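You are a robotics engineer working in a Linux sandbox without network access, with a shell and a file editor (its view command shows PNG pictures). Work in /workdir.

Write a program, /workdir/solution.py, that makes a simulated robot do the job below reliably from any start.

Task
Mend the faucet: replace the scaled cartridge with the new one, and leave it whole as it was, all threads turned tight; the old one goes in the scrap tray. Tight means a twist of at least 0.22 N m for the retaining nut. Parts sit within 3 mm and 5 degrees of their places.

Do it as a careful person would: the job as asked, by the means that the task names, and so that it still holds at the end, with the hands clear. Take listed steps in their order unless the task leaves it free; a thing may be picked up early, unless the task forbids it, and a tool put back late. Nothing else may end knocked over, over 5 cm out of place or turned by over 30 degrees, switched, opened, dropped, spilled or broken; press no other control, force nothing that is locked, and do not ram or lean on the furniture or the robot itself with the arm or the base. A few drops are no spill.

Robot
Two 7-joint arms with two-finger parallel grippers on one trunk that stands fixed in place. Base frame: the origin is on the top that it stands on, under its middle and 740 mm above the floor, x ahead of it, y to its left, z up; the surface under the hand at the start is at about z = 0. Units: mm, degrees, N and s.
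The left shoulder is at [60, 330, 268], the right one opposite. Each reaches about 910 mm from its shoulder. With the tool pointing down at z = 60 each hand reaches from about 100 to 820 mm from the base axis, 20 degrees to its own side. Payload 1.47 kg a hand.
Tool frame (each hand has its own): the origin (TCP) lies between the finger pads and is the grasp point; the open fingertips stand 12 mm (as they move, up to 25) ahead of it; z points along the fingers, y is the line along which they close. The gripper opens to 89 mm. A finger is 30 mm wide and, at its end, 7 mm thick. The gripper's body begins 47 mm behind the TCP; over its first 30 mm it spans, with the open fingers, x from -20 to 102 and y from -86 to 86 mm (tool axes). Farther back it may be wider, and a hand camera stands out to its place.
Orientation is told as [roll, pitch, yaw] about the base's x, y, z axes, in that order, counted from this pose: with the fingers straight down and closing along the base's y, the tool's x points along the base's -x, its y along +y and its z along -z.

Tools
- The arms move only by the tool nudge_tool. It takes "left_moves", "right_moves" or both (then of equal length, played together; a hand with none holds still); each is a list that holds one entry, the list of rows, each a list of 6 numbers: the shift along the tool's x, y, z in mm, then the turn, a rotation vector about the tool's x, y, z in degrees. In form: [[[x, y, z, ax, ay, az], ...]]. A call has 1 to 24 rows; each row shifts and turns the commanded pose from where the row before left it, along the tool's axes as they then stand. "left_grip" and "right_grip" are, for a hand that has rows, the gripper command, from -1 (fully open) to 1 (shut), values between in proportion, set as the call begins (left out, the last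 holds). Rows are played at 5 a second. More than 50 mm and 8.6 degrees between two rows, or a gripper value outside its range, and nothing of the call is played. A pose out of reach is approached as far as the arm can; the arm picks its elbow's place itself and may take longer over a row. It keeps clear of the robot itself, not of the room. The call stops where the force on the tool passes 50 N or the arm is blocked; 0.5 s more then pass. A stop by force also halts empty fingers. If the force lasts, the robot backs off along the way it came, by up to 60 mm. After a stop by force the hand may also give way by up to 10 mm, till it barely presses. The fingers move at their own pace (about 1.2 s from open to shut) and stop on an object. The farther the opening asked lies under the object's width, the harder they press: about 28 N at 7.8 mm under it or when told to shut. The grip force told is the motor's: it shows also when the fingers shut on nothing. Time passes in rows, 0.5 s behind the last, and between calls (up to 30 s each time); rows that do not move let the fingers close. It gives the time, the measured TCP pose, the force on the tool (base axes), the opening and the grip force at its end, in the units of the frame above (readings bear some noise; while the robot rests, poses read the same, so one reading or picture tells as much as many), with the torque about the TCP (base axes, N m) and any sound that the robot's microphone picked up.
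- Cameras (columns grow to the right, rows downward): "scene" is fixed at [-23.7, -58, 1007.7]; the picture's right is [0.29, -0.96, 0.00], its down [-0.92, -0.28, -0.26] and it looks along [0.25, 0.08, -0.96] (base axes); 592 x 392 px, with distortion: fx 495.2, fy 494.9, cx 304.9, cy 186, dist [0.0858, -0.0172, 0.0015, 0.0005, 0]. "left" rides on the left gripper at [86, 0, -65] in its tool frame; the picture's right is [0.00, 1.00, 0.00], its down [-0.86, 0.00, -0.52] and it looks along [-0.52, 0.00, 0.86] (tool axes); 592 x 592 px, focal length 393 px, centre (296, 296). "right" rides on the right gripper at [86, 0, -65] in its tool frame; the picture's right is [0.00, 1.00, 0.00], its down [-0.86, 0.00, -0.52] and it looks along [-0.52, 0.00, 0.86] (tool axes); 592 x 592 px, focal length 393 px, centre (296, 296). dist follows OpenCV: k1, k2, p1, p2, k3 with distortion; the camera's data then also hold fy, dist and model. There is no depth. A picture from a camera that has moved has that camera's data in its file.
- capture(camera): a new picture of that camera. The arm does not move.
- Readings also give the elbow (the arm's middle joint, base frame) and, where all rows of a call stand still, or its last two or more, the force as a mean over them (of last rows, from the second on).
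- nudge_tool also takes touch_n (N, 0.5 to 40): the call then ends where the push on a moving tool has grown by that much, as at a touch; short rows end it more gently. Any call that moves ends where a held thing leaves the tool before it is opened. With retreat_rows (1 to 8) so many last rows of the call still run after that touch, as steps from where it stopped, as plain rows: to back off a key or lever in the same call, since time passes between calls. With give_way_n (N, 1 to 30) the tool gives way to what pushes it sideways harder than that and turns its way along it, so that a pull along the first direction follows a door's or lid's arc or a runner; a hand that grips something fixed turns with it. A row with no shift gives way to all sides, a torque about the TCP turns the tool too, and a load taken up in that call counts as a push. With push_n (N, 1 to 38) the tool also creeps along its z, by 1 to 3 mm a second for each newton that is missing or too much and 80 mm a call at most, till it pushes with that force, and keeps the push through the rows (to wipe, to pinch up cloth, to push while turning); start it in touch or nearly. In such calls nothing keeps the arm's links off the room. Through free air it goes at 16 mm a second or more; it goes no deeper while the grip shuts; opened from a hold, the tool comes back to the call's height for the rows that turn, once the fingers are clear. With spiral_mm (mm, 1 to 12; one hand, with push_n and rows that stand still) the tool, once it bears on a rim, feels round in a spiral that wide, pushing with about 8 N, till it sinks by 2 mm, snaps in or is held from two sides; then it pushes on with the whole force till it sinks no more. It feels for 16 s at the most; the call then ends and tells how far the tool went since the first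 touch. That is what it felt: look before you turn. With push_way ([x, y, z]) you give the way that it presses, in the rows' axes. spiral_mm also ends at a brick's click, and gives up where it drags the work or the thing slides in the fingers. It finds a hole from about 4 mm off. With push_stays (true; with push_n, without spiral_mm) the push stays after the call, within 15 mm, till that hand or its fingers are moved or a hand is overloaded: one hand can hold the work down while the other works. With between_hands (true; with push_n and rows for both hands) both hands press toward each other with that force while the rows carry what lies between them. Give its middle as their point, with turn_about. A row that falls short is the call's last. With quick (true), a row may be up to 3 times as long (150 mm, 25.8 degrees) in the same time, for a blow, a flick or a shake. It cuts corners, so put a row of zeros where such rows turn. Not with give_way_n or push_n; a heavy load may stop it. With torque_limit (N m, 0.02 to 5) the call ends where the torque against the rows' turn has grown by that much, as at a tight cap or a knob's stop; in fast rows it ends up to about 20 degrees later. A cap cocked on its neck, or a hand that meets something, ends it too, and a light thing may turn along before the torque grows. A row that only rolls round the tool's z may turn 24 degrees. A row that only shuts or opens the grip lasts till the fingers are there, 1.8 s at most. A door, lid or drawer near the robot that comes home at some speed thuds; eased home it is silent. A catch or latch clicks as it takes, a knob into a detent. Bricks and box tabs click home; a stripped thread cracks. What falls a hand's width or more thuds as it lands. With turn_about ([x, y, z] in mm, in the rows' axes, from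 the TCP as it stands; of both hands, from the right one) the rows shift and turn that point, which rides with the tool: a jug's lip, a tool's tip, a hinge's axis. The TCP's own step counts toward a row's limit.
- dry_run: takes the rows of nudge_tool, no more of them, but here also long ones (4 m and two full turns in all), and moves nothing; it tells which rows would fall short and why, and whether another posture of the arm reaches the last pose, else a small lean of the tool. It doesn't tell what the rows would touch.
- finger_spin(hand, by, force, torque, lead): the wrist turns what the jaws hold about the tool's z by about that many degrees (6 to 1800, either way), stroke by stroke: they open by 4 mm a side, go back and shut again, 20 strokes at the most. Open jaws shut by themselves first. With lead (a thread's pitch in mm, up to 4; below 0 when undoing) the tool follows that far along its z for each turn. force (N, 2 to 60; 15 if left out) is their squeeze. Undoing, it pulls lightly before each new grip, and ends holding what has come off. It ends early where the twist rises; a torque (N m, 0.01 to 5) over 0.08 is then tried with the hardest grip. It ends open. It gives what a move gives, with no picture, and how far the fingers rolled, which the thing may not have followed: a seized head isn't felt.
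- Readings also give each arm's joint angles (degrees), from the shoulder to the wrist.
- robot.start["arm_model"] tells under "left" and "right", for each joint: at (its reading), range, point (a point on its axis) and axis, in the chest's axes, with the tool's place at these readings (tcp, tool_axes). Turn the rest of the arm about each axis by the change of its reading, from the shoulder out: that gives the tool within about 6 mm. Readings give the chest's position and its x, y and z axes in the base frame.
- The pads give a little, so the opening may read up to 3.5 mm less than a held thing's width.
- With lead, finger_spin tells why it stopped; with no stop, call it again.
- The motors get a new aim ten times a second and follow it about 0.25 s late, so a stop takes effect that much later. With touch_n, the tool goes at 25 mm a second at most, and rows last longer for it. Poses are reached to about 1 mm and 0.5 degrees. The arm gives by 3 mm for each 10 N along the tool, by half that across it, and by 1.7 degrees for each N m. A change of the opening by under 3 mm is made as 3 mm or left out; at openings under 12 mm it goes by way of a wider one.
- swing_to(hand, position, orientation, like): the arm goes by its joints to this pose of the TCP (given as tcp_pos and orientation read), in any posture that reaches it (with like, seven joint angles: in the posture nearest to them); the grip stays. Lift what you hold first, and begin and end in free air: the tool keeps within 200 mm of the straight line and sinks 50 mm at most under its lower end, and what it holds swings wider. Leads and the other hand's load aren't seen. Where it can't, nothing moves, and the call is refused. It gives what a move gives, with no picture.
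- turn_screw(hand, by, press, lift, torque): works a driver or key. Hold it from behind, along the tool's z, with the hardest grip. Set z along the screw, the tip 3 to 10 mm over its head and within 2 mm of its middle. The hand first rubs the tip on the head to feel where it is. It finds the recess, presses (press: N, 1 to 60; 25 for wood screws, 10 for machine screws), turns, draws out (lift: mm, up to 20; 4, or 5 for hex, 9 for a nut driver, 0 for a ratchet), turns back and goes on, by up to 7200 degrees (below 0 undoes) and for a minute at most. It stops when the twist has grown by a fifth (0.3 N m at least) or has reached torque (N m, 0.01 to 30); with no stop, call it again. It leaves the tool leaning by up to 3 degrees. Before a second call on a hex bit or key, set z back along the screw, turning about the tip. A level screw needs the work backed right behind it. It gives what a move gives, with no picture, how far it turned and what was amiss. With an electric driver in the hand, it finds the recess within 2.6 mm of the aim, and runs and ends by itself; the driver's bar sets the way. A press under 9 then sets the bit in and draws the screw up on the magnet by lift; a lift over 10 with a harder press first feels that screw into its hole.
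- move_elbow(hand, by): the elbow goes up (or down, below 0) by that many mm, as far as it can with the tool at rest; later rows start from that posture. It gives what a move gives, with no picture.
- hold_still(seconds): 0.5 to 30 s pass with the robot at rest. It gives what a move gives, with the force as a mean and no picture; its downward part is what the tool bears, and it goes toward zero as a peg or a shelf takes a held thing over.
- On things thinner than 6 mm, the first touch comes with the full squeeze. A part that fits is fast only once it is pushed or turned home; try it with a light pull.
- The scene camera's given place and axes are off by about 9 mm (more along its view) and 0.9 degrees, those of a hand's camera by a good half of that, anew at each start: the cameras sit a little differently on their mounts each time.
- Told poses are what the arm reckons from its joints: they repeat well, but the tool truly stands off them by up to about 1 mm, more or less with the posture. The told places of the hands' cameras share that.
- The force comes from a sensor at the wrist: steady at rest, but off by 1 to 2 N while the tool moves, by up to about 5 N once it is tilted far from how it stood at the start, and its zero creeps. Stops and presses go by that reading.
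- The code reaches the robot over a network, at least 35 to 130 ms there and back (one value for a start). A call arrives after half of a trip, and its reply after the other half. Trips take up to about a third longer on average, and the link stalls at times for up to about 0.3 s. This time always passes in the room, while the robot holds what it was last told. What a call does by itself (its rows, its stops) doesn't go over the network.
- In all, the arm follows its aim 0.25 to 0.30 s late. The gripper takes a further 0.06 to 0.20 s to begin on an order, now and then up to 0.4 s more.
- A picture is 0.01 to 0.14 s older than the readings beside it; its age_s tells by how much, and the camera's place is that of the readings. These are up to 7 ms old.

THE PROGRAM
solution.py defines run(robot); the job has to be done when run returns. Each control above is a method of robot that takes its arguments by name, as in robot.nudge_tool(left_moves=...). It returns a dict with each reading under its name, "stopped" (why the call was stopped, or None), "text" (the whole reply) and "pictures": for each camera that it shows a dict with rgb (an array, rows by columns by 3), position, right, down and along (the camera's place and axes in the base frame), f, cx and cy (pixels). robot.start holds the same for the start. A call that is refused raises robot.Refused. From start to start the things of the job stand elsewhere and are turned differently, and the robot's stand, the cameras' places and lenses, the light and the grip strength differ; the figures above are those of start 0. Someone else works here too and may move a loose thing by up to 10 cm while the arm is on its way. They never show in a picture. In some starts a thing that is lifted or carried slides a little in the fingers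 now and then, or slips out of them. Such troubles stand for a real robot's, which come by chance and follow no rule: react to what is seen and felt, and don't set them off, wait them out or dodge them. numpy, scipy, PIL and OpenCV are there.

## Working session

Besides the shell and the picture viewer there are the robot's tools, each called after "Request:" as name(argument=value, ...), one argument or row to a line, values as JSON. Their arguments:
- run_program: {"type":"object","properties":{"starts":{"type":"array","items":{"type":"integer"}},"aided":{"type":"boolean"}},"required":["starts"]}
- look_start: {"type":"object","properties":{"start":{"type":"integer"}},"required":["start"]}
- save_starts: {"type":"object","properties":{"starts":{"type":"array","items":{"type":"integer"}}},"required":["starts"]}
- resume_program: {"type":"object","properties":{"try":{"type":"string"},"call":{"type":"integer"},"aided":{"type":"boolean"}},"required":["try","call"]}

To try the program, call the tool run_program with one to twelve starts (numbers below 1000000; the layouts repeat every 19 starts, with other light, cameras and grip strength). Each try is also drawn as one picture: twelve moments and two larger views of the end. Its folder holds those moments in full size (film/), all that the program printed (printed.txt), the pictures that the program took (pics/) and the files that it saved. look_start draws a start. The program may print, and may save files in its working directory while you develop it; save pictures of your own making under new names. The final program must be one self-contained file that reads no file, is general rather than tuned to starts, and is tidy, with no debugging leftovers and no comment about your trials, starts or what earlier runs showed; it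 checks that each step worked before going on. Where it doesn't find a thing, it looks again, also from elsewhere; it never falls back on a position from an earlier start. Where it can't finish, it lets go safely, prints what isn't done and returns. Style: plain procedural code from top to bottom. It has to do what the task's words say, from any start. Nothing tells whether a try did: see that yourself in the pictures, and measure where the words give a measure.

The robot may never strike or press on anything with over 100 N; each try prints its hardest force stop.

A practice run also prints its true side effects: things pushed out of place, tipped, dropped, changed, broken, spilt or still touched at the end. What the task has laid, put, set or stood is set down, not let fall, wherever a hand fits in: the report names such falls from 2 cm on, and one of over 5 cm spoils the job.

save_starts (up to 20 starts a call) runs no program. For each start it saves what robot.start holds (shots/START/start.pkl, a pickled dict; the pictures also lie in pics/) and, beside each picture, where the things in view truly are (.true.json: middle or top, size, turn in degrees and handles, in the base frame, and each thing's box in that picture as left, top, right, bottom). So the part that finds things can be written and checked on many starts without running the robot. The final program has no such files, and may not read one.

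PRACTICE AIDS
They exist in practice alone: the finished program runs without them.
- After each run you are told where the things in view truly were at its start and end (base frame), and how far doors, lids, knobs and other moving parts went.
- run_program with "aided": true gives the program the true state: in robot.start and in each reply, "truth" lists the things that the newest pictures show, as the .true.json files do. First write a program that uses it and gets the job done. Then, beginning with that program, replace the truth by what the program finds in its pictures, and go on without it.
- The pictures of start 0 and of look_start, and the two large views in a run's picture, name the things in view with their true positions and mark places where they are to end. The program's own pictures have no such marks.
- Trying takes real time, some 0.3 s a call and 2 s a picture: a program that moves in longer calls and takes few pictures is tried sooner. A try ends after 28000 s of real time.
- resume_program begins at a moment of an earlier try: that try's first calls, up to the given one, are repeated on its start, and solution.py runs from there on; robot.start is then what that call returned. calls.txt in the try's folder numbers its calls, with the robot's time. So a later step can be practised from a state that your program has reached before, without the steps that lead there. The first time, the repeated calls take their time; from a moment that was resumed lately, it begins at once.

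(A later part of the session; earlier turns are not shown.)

View /tmp/v.png

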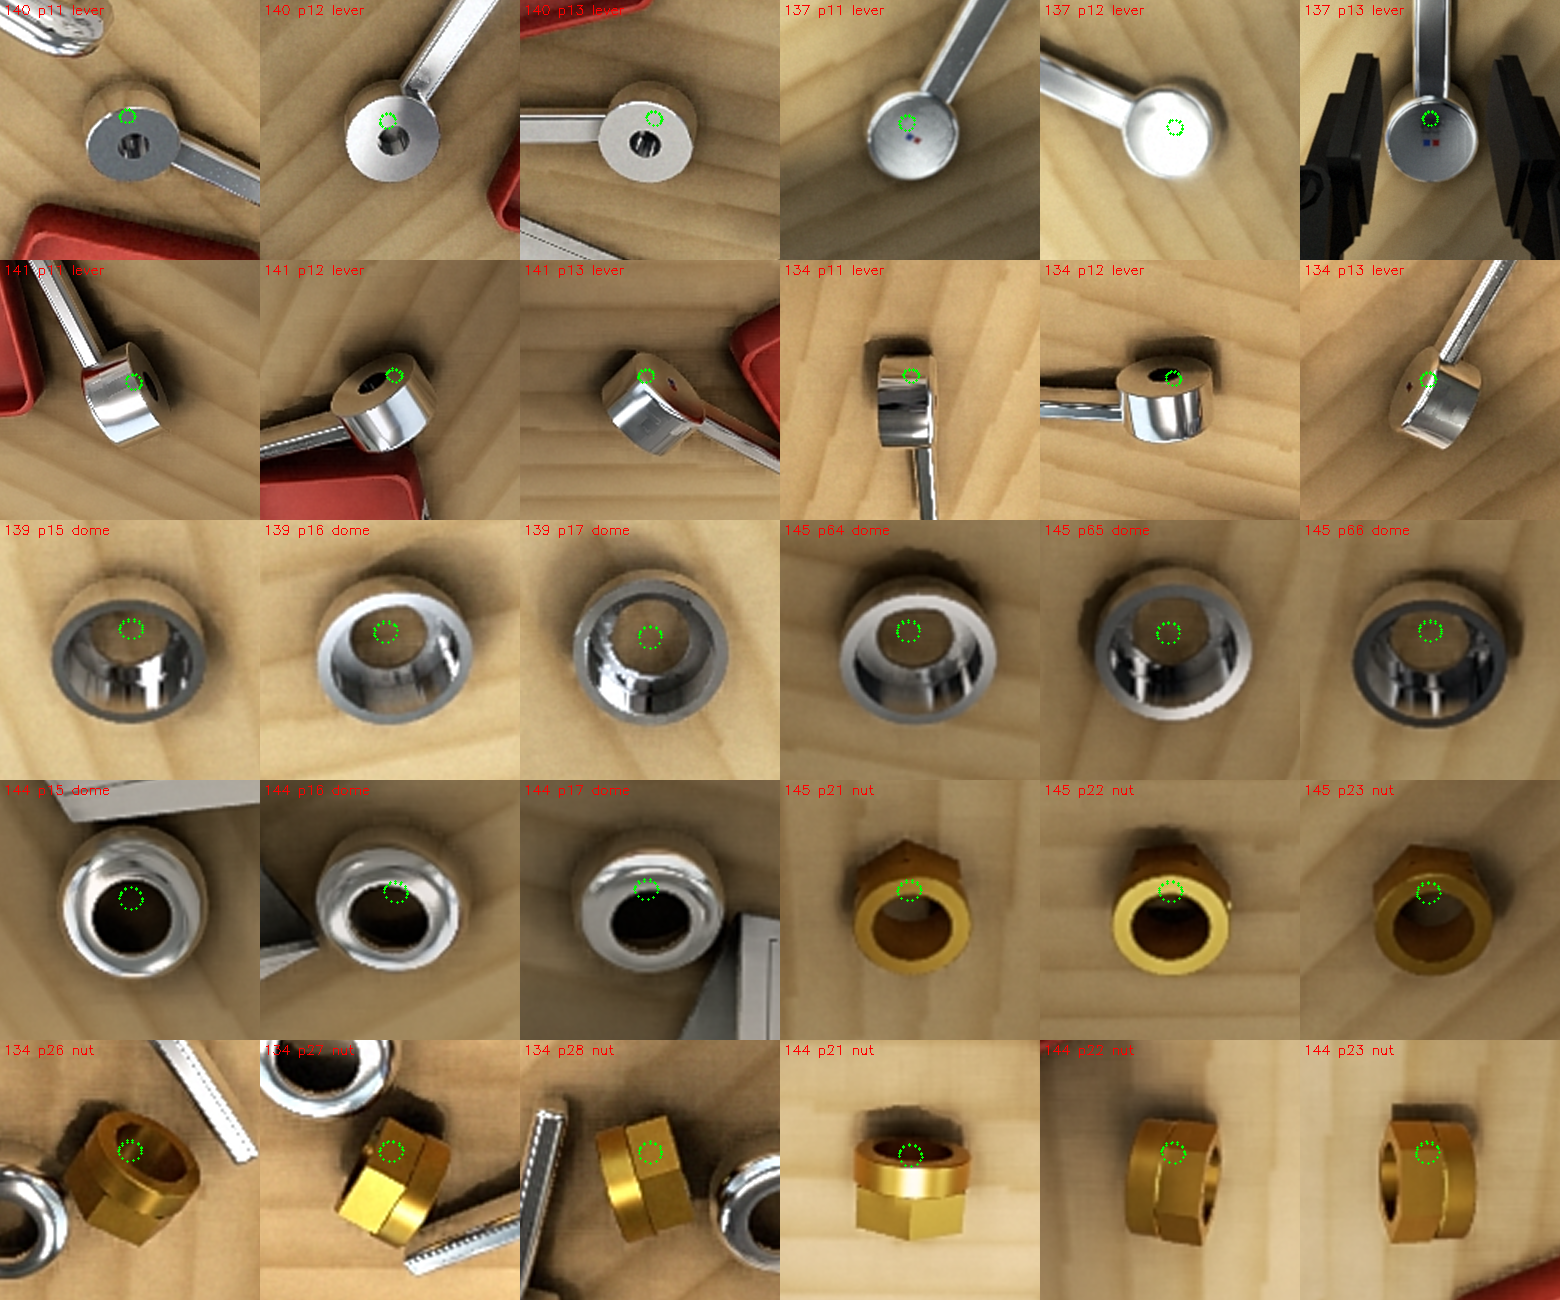

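```bash
cd /workdir; ls; wc -l src/*.py dev/*.py; cat build.sh; cat src/a_head.py src/b_motion.py
```

```text
build.sh
dev
pics
runs
shots
solution.py
src
start0
    89 src/a_head.py
   176 src/b_motion.py
   169 src/c_match.py
   250 src/c_see.py
    50 src/c_shapes.py
   197 src/d_room.py
   481 src/e_job.py
    22 dev/chaos.py
    12 dev/crop.py
    48 dev/dbg.py
    21 dev/e1.py
    36 dev/e10.py
    16 dev/e11.py
    23 dev/e12.py
    24 dev/e13.py
    30 dev/e2.py
    23 dev/e3.py
    26 dev/e4.py
    11 dev/e5.py
    44 dev/e6.py
    25 dev/e7.py
    28 dev/e8.py
    12 dev/e9.py
     5 dev/ed.py
    60 dev/fake.py
    17 dev/finds.py
    14 dev/layouts.py
    73 dev/lib0.py
    11 dev/mont.py
    16 dev/p1.py
    19 dev/summ.py
     1 dev/t1.py
    25 dev/topview.py
    67 dev/truthsee.py
     9 dev/v1.py
    11 dev/v10.py
     6 dev/v11.py
    11 dev/v12.py
    11 dev/v2.py
    17 dev/v3.py
    18 dev/v4.py
    12 dev/v5.py
    17 dev/v6.py
    18 dev/v7.py
    21 dev/v8.py
    16 dev/v9.py
    27 dev/vlib.py
    18 dev/x1.py
  2333 total
#!/bin/bash
# build.sh dev|final [extra]
cd /workdir
S="src/a_head.py src/b_motion.py src/d_room.py src/c_match.py src/c_shapes.py src/c_see.py src/e_job.py"
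case $1 in
 dev) cat $S dev/dbg.py $2 > solution.py;;
 final) cat $S > solution.py;;
esac
python3 -c "import ast;ast.parse(open('solution.py').read())" && wc -l solution.py
"""Replaces the cartridge of a single-lever faucet. Units: mm, degrees, N and N m, in the base frame."""
import re
from contextlib import suppress

import cv2
import numpy as np
from scipy.optimize import least_squares
from scipy.spatial import ConvexHull, distance_matrix
from scipy.spatial.transform import Rotation

HANDS = ('left', 'right')
SIDE = {'left': 1, 'right': -1}
FULLY_OPEN = 88.8
UP = np.array([0.0, 0.0, 1.0])
ORIGIN = np.zeros(2)
PLATE_TOP, BODY_TOP, TRAY_FLOOR, TRAY_RIM = 19.0, 88.0, 4.0, 25.0
THREAD_PITCH, THREAD_TURNS = 1.45, 3.0
NUT_TWIST = 0.36
LOOK_FROM = 50.0
ASKEW = 25.0  # how much lower a part may hang that was taken as it had fallen
MID_VIEW = np.array([-68.0, 0.0, 190.0])  # a point in the middle of a hand camera's picture, in tool axes
MAP_CORNER, MAP_CELL, MAP_SIZE = np.array([-150.0, -650.0]), 5.0, (170, 260)

# seat: height of the part's foot in the whole faucet. hold: height of the TCP over that foot in the grip.
# period: the angle from one heading of the hand to the next at which the jaws meet the part squarely.
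PARTS = {
    'lever': dict(seat=107, height=24, hold=27, width=41.6, period=180),
    'dome': dict(seat=88, height=18, hold=26, width=45.2, period=20),
    'nut': dict(seat=80, height=22, hold=36, width=32.0, period=60),
    'cartridge': dict(seat=46, height=74, hold=82.5, width=8.9, period=90),
}
NECK = dict(hold=63, width=22.0, period=15, offset=ORIGIN)  # the other grip on an upright cartridge

# The ways in which a part may lie tipped over. angles: its roll, pitch and yaw from upright.
# pinch: the point of the part over which the hand then takes it. hold: as above, over the table.
TIPPED = {
    'lever': [dict(angles=(180, 0, 0), pinch=(52, 0, 17.5), hold=26.5, width=14.0, period=180),
              dict(angles=(90, 9, 0), pinch=(58, 0, 17.5), hold=28, width=9.0, period=180),
              dict(angles=(-90, 9, 0), pinch=(58, 0, 17.5), hold=28, width=9.0, period=180)],
    'dome': [dict(angles=(180, 0, 0), pinch=(0, 0, 0), hold=29, width=45.2, period=20)],
    'nut': [dict(angles=(180, 0, 30), pinch=(0, 0, 0), hold=37.5, width=33.5, period=60),
            dict(angles=(90, 0, 90), pinch=(0, 0, -6), hold=30, width=33.5, period=180)],
    'cartridge': [dict(angles=(0, 90, 0), pinch=(0, 0, 17), hold=30, width=35.0, period=180)],
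}

robot = None
reading = {}     # the newest readings
aim = {}         # hand: its commanded pose, as (place, axes)
shoulder = {}    # hand: x and y of its shoulder
rest_side = {}   # hand: the direction from its shoulder in which it waits
mounting = {}    # hand: the shift and the turn of its camera from where it is told to sit
held = {}        # hand: (part, grip) while it holds one
heard = set()    # the sounds since it was last cleared
room = {}        # the faucet, the tray, the leaflet and the map of bare table
parts = {}       # name: kind, place, yaw, the height of the foot, and tip, its index in LIES


class Trouble(Exception):
    """The job can't go on."""


class Stuck(Trouble):
    """An arm does not get along its way."""


class Dropped(Trouble):
    """The part has left the fingers."""


def wrap(angle, period=360.0):
    return (angle + period / 2) % period - period / 2


def unit(angle):
    return np.stack([np.cos(np.radians(angle)), np.sin(np.radians(angle))], -1)


def bearing(vector):
    vector = np.asarray(vector)
    return np.degrees(np.arctan2(vector[..., 1], vector[..., 0]))


def distance(a, b):
    return np.linalg.norm(np.asarray(a)[..., :2] - np.asarray(b)[..., :2], axis=-1)


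def turned(points, angle):
    cos, sin = unit(angle)
    return np.asarray(points, float) @ np.array([[cos, sin], [-sin, cos]])


# ---------------------------------------------------------------- moving a hand
# A stop is (place, heading, tilt): the heading is the side on which the hand's camera stands,
# and the tilt leans the fingers from straight down toward that side.

def tool_axes(heading, tilt):
    return Rotation.from_euler('ZXY', [heading, 180, tilt], degrees=True).as_matrix()


def pose_of(stop):
    return stop[0], tool_axes(*stop[1:])


def stop_of(pose):
    place, axes = pose
    heading = bearing(axes[:, 1]) + 90
    return place, heading, np.degrees(np.arctan2(axes[:2, 2] @ unit(heading), -axes[2, 2]))


def measured(hand):
    turn = Rotation.from_euler('xyz', reading[hand + '_orientation'], degrees=True).as_matrix()
    return np.array(reading[hand + '_tcp_pos'], float), turn @ np.diag([-1.0, 1.0, -1.0])


def outward(hand, place):
    return bearing(np.asarray(place)[..., :2] - shoulder[hand])


def wrist_roll(hand, place, heading):
    return wrap(heading - outward(hand, place))


def elbow_room(hand, stop):
    """How far the wrist stands from the shoulder; the elbow is folded up at 175."""
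    place, heading, tilt = stop
    return np.linalg.norm(place - 247 * tool_axes(heading, tilt)[:, 2] - np.r_[shoulder[hand], 268])


def path(hand, stops, step=45.0, turn=8.0):
    """Poses from the commanded one through the stops, round the shoulder, never rolling the wrist through its back."""
    stops = [stop_of(aim[hand])] + list(stops)
    poses = [] if np.allclose(pose_of(stops[0])[1], aim[hand][1], atol=0.01) else [pose_of(stops[0])]
    shares = np.linspace(0, 1, 41)
    for (place0, heading0, tilt0), (place1, heading1, tilt1) in zip(stops, stops[1:]):
        places = np.linspace(place0, place1, len(shares))
        radii = distance(places, shoulder[hand])
        places[:, :2] += (min(radii[0], radii[-1], 250) - radii).clip(0)[:, None] * unit(outward(hand, places))
        tilts = np.linspace(tilt0, tilt1, len(shares))
        headings = np.unwrap(outward(hand, places), period=360) + np.linspace(
            wrist_roll(hand, place0, heading0), wrist_roll(hand, place1, heading1), len(shares))
        rows = np.maximum(np.linalg.norm(np.diff(places, axis=0), axis=1) / step,
                          np.hypot(np.diff(headings), np.diff(tilts)) / turn)
        rows = np.r_[0, np.cumsum(rows + 1e-6)]
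        for row in np.linspace(0, rows[-1], int(rows[-1]) + 2)[1:]:
            *place, heading, tilt = (np.interp(row, rows, each) for each in (*places.T, headings, tilts))
            poses.append((np.array(place), tool_axes(heading, tilt)))
    return poses


def moves(hand, poses):
    rows = []
    for (place0, axes0), (place1, axes1) in zip([aim[hand]] + poses, poses):
        turn = Rotation.from_matrix(axes0.T @ axes1).as_rotvec(degrees=True)
        rows.append(np.r_[axes0.T @ (place1 - place0), turn].round(4).tolist())
    return {hand + '_moves': [rows]}


def can_follow(hand, stops):
    poses = path(hand, stops)
    poses = poses[::-1][::1 + len(poses) // 24][::-1]
    return 'fall short' not in robot.dry_run(**moves(hand, poses))['text']


def holds(hand, grip):
    return -2.0 < reading[hand + '_grip_width'] - grip['width'] < 0.17 * grip['width'] + 2


def note_fall(hand):
    """A part that slips near the faucet's axis is first sought on the faucet."""
    part, _ = held.pop(hand)
    place = measured(hand)[0][:2]
    part.update(place=place, foot=0, fitted=False, lost=True, fallen=True)
    if distance(place, room['faucet'][0]) < 30 and not part['tip']:
        yaw = part['yaw'] if part['kind'] == 'nut' else seated_yaw(part['kind'])
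        foot = PARTS[part['kind']]['seat'] + (THREAD_TURNS * THREAD_PITCH if part['kind'] == 'nut' else 0)
        part.update(place=room['faucet'][0], yaw=yaw, foot=foot, fitted=True, lost=False)
    return Dropped(f'the {part["name"]} slipped from the fingers')


def play(hand, poses, opening=None, **options):
    """Moves through the poses. False where the robot stopped early or fell short."""
    if opening is not None:
        options[hand + '_grip'] = float(1 - 2 * opening / FULLY_OPEN)
    for first in range(0, len(poses), 24):
        batch = poses[first:first + 24]
        reading.update(robot.nudge_tool(**moves(hand, batch), **options))
        heard.update(re.findall(r'heard: (\w+)', reading['text']))
        arrived = not reading['stopped'] and 'out of reach' not in reading['text']
        aim[hand] = batch[-1] if arrived else measured(hand)
        if hand in held and not holds(hand, held[hand][1]):
            raise note_fall(hand)
        if not arrived:
            return False
    return True


def note_drift(hand):
    """Makes the commanded pose known anew where a free hand stands off it."""
    (place, axes), (true_place, true_axes) = aim[hand], measured(hand)
    miss = np.linalg.norm(true_place - place)
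    if np.linalg.norm(reading[hand + '_force']) < 2.5:
        if miss > 1.2:
            place = true_place + 0.5 * (place - true_place) / miss
        if Rotation.from_matrix(axes.T @ true_axes).magnitude() > np.radians(1.2):
            axes = true_axes
        aim[hand] = place, axes


def go(hand, stops, step=45.0, **options):
    """Moves through the stops in free air."""
    for _ in range(2):
        if play(hand, path(hand, stops, step), **options):
            note_drift(hand)
            return
        stops = stops[int(np.argmin([np.linalg.norm(stop[0] - aim[hand][0]) for stop in stops])):]
    raise Stuck(f'the {hand} arm is held up on its way')


def glide(hand, pose, step=25.0, **options):
    """Moves to any pose in a straight line. False where something is in the way."""
    for _ in range(2):
        place, axes = aim[hand]
        turn = Rotation.from_matrix(axes.T @ pose[1]).as_rotvec()
        rows = 1 + int(max(np.linalg.norm(pose[0] - place) / step, np.degrees(np.linalg.norm(turn)) / 8))
        if play(hand, [(place + share * (pose[0] - place), axes @ Rotation.from_rotvec(share * turn).as_matrix())
                       for share in np.linspace(0, 1, rows + 1)[1:]], **options):
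            return True
    return False


def shifted(hand, shift):
    place, heading, tilt = stop_of(aim[hand])
    return place + shift, heading, tilt


def set_jaws(hand, opening):
    play(hand, [aim[hand]], opening)


def settle(hand, stop):
    go(hand, [stop])
    if np.linalg.norm(aim[hand][0] - stop[0]) > 0.1:
        go(hand, [stop])


def upward_force(hand):
    play(hand, [aim[hand]] * 3)
    return reading[hand + '_mean force'][2]


def ease_to(hand, pose):
    return glide(hand, pose, step=5, touch_n=8)


def bear_down(hand, force, **options):
    """Sinks till the tool pushes with that force; gives the height of the TCP."""
    for _ in range(25):
        before = aim[hand]
        play(hand, [before] * 8, push_n=force, push_way=(before[1].T @ -UP).round(4).tolist(), **options)
        height, push = measured(hand)[0][2], reading[hand + '_force'][2]
        place, axes = measured(hand) if options else before
        aim[hand] = np.r_[place[:2], height - 0.4 * max(push, 0)], axes
        if options or push > 0.75 * force or 'out of reach' in reading['text']:
            break
    return height
```

```bash
cd /workdir; cat src/d_room.py src/c_shapes.py
```

```text
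# ---------------------------------------------------------------- keeping clear of things
# A block is an upright prism: (middle, yaw, half length, half width, rounding, bottom, top).

def obstacles(without=()):
    blocks = [(ORIGIN, 0, 0, 0, 52, 0, 62), (ORIGIN, 0, 0, 0, 30, 0, 700),
              (np.array([-14.0, 0.0]), 0, 88, 19, 8, 88, 106)]
    for hand in HANDS:
        blocks += [(shoulder[hand], 0, 0, 0, 65, 0, 30), (shoulder[hand], 0, 0, 0, 55, 0, 330)]
    if not parts:
        return blocks
    place, yaw = room['faucet']
    if 'faucet' not in without:
        blocks += [(place, yaw - 20, 88, 58, 0, 0, PLATE_TOP), (place, 0, 0, 0, 25, 0, BODY_TOP)]
        blocks += [(place + out * unit(yaw), yaw, 14, 0, 11, 40 + 0.23 * out, 72 + 0.23 * out) for out in (35, 60, 85, 112)]
    place, yaw = room['tray']
    for side in (-1, 1):
        blocks += [(place + turned((63.5 * side, 0), yaw), yaw, 1.5, 50, 0, 0, TRAY_RIM),
                   (place + turned((0, 48.5 * side), yaw), yaw, 65, 1.5, 0, 0, TRAY_RIM)]
    place, back = room['leaflet']
    for share in np.arange(8) / 8:
        front = 145 * share
        blocks.append((place + (front + 195) / 2 * unit(back), back, (195 - front) / 2, 212, 0, 0,
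                       265 * share + 33))
    in_hand = [part['name'] for part, _ in held.values()]
    for name, part in parts.items():
        if name not in in_hand and name not in without and not (part['fitted'] and 'faucet' in without):
            for low, high in lie_of(part)['bounds']:
                half = (high - low)[:2] / 2
                blocks.append((part['place'] + turned(low[:2] + half, part['yaw']), part['yaw'], *(half - 0.8 * min(half)),
                               0.8 * min(half), part['foot'] + low[2], part['foot'] + high[2]))
    return blocks


def fingertips(opening):
    """How far the fingertips stand ahead of the TCP."""
    return np.sqrt(55 ** 2 - (opening / 2 - 8.9) ** 2) - 30


def hand_balls(opening):
    """The hand as balls (x, y, z, radius) in tool axes."""
    tip, half = fingertips(opening), opening / 2
    balls = [(88, 0, -72, 28), (50, 0, -85, 25), (0, 0, -120, 48), (0, 0, -180, 55), (0, 0, -240, 60)]
    for side in (-1, 1):
        balls += [(x, side * (half + 4), tip - 5, 5) for x in (-10, 0, 10)]
        balls += [(x, side * (half + 6), tip - back, 7) for x in (-8, 8) for back in (17, 30)]
        balls += [(0, side * (half + 12), tip - 45, 17), (0, side * (half + 22), tip - 64, 22),
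                  (0, side * 25, -78, 31)]
    return np.array(balls, float)


def grip_stop(grip, place, yaw, foot):
    """The hand's stop at which it has that grip on a part that stands there."""
    heading = yaw + grip['turn']
    along = tool_axes(heading, grip['tilt'])[:, 2]
    return np.r_[place + turned(grip['offset'], yaw), foot + grip['hold'] - 16] - 16 * along, heading, grip['tilt']


def pick_stop(grip, part):
    return grip_stop(grip, part['place'], part['yaw'], part['foot'])


def backed_off(stop, by):
    place, heading, tilt = stop
    return place - by * tool_axes(heading, tilt)[:, 2], heading, tilt


def load_balls(part, grip):
    """A gripped part's hull as small balls in tool axes."""
    points = lie_of(part)['shape']['points'][::7]
    if part['fallen'] and not part['fitted']:
        points = np.r_[points, points - ASKEW * UP]
    place, axes = pose_of(grip_stop(grip, ORIGIN, 0, 0))
    return np.c_[(points - place) @ axes, np.full(len(points), 2.0)]


def clearance(balls, places, axes, blocks):
    """The least gap between the balls and the blocks, for each place of the TCP."""
    points = np.asarray(places)[..., None, :] + balls[:, :3] @ axes.T
    least = np.full(points.shape[:-1], np.inf)
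    for middle, yaw, half_length, half_width, rounding, bottom, top in blocks:
        out = np.abs(turned(points[..., :2] - middle, -yaw)) - (half_length, half_width)
        flat = np.linalg.norm(np.maximum(out, 0), axis=-1) + np.minimum(out.max(-1), 0) - rounding
        tall = np.maximum(bottom - points[..., 2], points[..., 2] - top)
        gap = np.hypot(np.maximum(flat, 0), np.maximum(tall, 0)) + np.minimum(np.maximum(flat, tall), 0)
        least = np.minimum(least, gap)
    return (least - balls[:, 3]).min(-1)


def routes(hand, stop):
    """Ways to the stop: straight on, or with the hand's turn made on the way, first, last or high up."""
    start = stop_of(aim[hand])
    middle = np.r_[lookout(hand)[:2], max(start[0][2], stop[0][2])]
    return [[stop]] + [[(via, outward(hand, via) + wrist_roll(hand, *end[:2]), end[2]) for end in (start, stop)] + [stop]
                       for via in (middle, start[0], stop[0], lookout(hand))]


def in_reach(hand, stops):
    return any(can_follow(hand, route + stops[1:]) for route in routes(hand, stops[0])[::4])


def raised(hand, route, balls, step):
    """The route lifted over the things on the way, and by how much it is tighter than at its ends."""
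    blocks = obstacles()
    line = [aim[hand]] + path(hand, route, step=step - 5, turn=7.5)
    lifts = np.arange(0, 320, 8.0)
    need, widest = [], []
    for place, axes in line:
        gaps = clearance(balls, place + lifts[:, None] * UP, axes, blocks)
        tight = np.flatnonzero(gaps < min(14, gaps[-1] - 1))
        need.append(place[2] + lifts[tight[-1] + 1] if len(tight) else 0)
        widest.append(gaps[-1])
    need = np.max([need, need[1:] + [0], [0] + need[:-1]], axis=0)
    heights = np.minimum(np.maximum.accumulate(need), np.maximum.accumulate(need[::-1])[::-1])
    stops = [stop_of((np.r_[place[:2], max(place[2], height)], axes)) for (place, axes), height in zip(line, heights)]
    return stops + route[-1:], min(14, widest[0], widest[-1]) - min(widest)


def travel(hand, stop, opening=None):
    """Goes to the stop, as low as the things on the way allow."""
    balls = hand_balls(max(reading[hand + '_grip_width'], opening or 0))
    step = 45.0
    if hand in held:
        balls, step = np.r_[balls, load_balls(*held[hand])], 25.0
    ways = []
    for route in routes(hand, stop):
        stops, lack = raised(hand, route, balls, step)
        ways.append((max(lack, 3) + 10 * (not can_follow(hand, stops)), stops))
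        if ways[-1][0] == 3:
            break
    go(hand, min(ways, key=lambda way: way[0])[1], step, opening=opening)


def lookout(hand):
    return np.array([260.0, 110.0 * SIDE[hand], 450.0])


def retire(hand):
    """Lifts the hand out of the other one's way, with the elbow upright."""
    place, heading, _ = stop_of(aim[hand])
    rest = np.r_[shoulder[hand] + 260 * unit(rest_side[hand]), 600]
    if np.linalg.norm(place - rest) < 10:
        return
    roll = np.clip(wrist_roll(hand, place, heading), -60, 60)
    if place[2] < 400 and parts:
        with suppress(Stuck):
            travel(hand, (lookout(hand), outward(hand, lookout(hand)) + roll, 0))
    go(hand, [shifted(hand, max(0, 400 - aim[hand][0][2]) * UP)])
    with suppress(Stuck):
        go(hand, [(rest, rest_side[hand] + roll, 0)])
    posture = [-SIDE[hand] * rest_side[hand], -15, 0, 65, 0, 130, SIDE[hand] * roll]
    reading.update(robot.swing_to(hand=hand, position=rest.tolist(), like=[float(angle) for angle in posture],
                                  orientation=[0, 0, float(wrap(rest_side[hand] + roll + 180))]))
    aim[hand] = measured(hand)


def other(hand):
    return HANDS[1 - HANDS.index(hand)]


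def bare(places):
    """How far the bare table reaches round each place."""
    cells = np.rint((np.asarray(places) - MAP_CORNER) / MAP_CELL).astype(int)
    cells = np.clip(cells, 0, np.array(room['bare'].shape[::-1]) - 1)
    return room['bare'][cells[..., 1], cells[..., 0]]


def free_spot(hand, worker):
    """A place and yaw on the table where this hand can stand its part and the worker can take it again."""
    part, grip = held[hand]
    faucet = room['faucet'][0]
    places = grid(faucet, 375, 15)
    usable = bare(places) > 45
    for each in (hand, worker):
        usable &= (distance(places, shoulder[each]) > 260) & (distance(places, shoulder[each]) < 600)
    places = places[usable]
    blocks = obstacles(without=[part['name']])
    balls = np.r_[hand_balls(grip['opening']), load_balls(part, grip)]
    if part['tip'] or not grip['fits']:
        balls = np.r_[balls, [(0, 0, -20, 60)]]
    choices = []
    for heading in range(0, 360, 20):
        offset, _, tilt = grip_stop(grip, ORIGIN, heading - grip['turn'], 0)
        tcps = np.c_[places, np.zeros(len(places))] + offset
        gaps = np.min([clearance(balls, tcps + lift * UP, tool_axes(heading, tilt), blocks) for lift in (0, 50)], 0)
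        rolls = np.abs([wrist_roll(worker, places, heading - grip['turn'] + each['turn'])
                        for each in fitting_grips(worker, part)]).min(0)
        rolls = np.maximum(rolls, np.abs(wrist_roll(hand, places, heading)))
        merit = (np.minimum(gaps, 35) - 0.06 * distance(places, faucet) - 0.04 * distance(places, aim[hand][0])
                 - 0.04 * rolls - 0.03 * abs(wrap(heading - stop_of(aim[hand])[1])))
        choices += [(merit[i], places[i], heading - grip['turn']) for i in np.flatnonzero((gaps > 12) & (rolls < 105))]
    for _, place, yaw in sorted(choices, key=lambda choice: -choice[0])[:60:3]:
        stop = grip_stop(grip, place, yaw, 0)
        if in_reach(hand, [backed_off(stop, 110), stop]):
            return place, yaw
    raise Trouble(f'there is no free spot for the {part["name"]}')


# ---------------------------------------------------------------- what the things look like

MARKS = [(box((-1.6, 1.6), (-3.6, -0.4), (24, 24.2)), 'red'), (box((-1.6, 1.6), (0.4, 3.6), (24, 24.2)), 'blue')]
KEY = [(box((17.4, 20.5), (-2, 2), (0, 34)), 'red')]
STEM = [(box((-4.5, 4.5), (-4.5, 4.5), (56, 74)), None)]
SOLIDS = {
    'lever': [(disc(20.8, 0, 21), None), (np.r_[disc(20.8, 21), disc(19.3, 24)], 'grey'),
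              (box((20, 88), (-7, 7), (13, 22)), None)] + MARKS,
    'dome': [(np.r_[disc(22.5, 0, 9), disc(20.5, 14.5), disc(16, 17.8)], 'grey'), (disc(12.3, 17.8, 18), 'dark')],
    'nut': [(disc(18.5, 10, 21.8, corners=6), 'brass'), (disc(17, 0.2, 10), 'brass'),
            (disc(11.8, 21.8, 22), 'dark'), (disc(11.5, 0, 0.2), 'dark')],
    'new cartridge': [(disc(17.5, 0, 34), 'blue'), (disc(11, 34, 56), 'grey')] + STEM,
    'old cartridge': [(disc(17.5, 0, 34), None), (disc(11, 34, 56), None)] + STEM,
    'marks': MARKS,
    'key': KEY,
    'screw': [(disc(3.7, 0, 1, corners=12), 'grey')],
    'faucet': [(disc(20, 107, 131, corners=12), 'grey'), (box((20, 88), (-7, 7), (120, 129)), 'grey'),
               (disc(23.5, 19, 106, corners=12), None),
               (np.r_[box([23], (-8, 8), (55, 65)), box([130], (-8, 8), (80, 90))], None),
               (box((-87, 87), (-57, 57), (0, 19)) @ Rotation.from_euler('z', 20, degrees=True).as_matrix(), None)],
    'tray': [(box((-65, 65), (-50, 50), (0, 25)), 'red')],
    'leaflet': [(np.r_[box((0, 193), (-210, 210), [0]), box([153], (-210, 210), [265])], 'grey')],
}
SHAPES = {name: sculpt(solids, {'faucet': 16, 'tray': 10, 'leaflet': 16}.get(name, 3)) for name, solids in SOLIDS.items()}


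def lies(name):
    """The ways in which the part rests on a table with its middle over the origin; the first is upright."""
    kind = name.split()[-1]
    middle = PARTS[kind]['height'] / 2 * UP
    results = []
    for form in [dict(PARTS[kind], angles=(0, 0, 0), pinch=(0, 0, 0))] + TIPPED[kind]:
        turn = Rotation.from_euler('xyz', form['angles'], degrees=True)
        lowest = min(turn.apply(corners)[:, 2].min() for corners, _ in SOLIDS[name])
        origin = np.r_[-turn.apply(middle)[:2], -lowest]
        solids = [(origin + turn.apply(corners), colour) for corners, colour in SOLIDS[name]]
        lopsided = kind == 'lever' or abs(turn.apply(UP)[2]) < 0.5
        results.append(dict(form, origin=origin, axes=turn.as_matrix(), offset=(origin + turn.apply(form['pinch']))[:2],
                            shape=sculpt(solids, 3), bounds=[(corners.min(0), corners.max(0)) for corners, _ in solids],
                            yaws=range(0, 360, 12) if lopsided else range(0, 60, 15) if kind == 'nut' else [0]))
    return results


LIES = {name: lies(name) for name in ('lever', 'dome', 'nut', 'new cartridge', 'old cartridge')}


def lie_of(part):
    return LIES[part['name']][part['tip']]
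```

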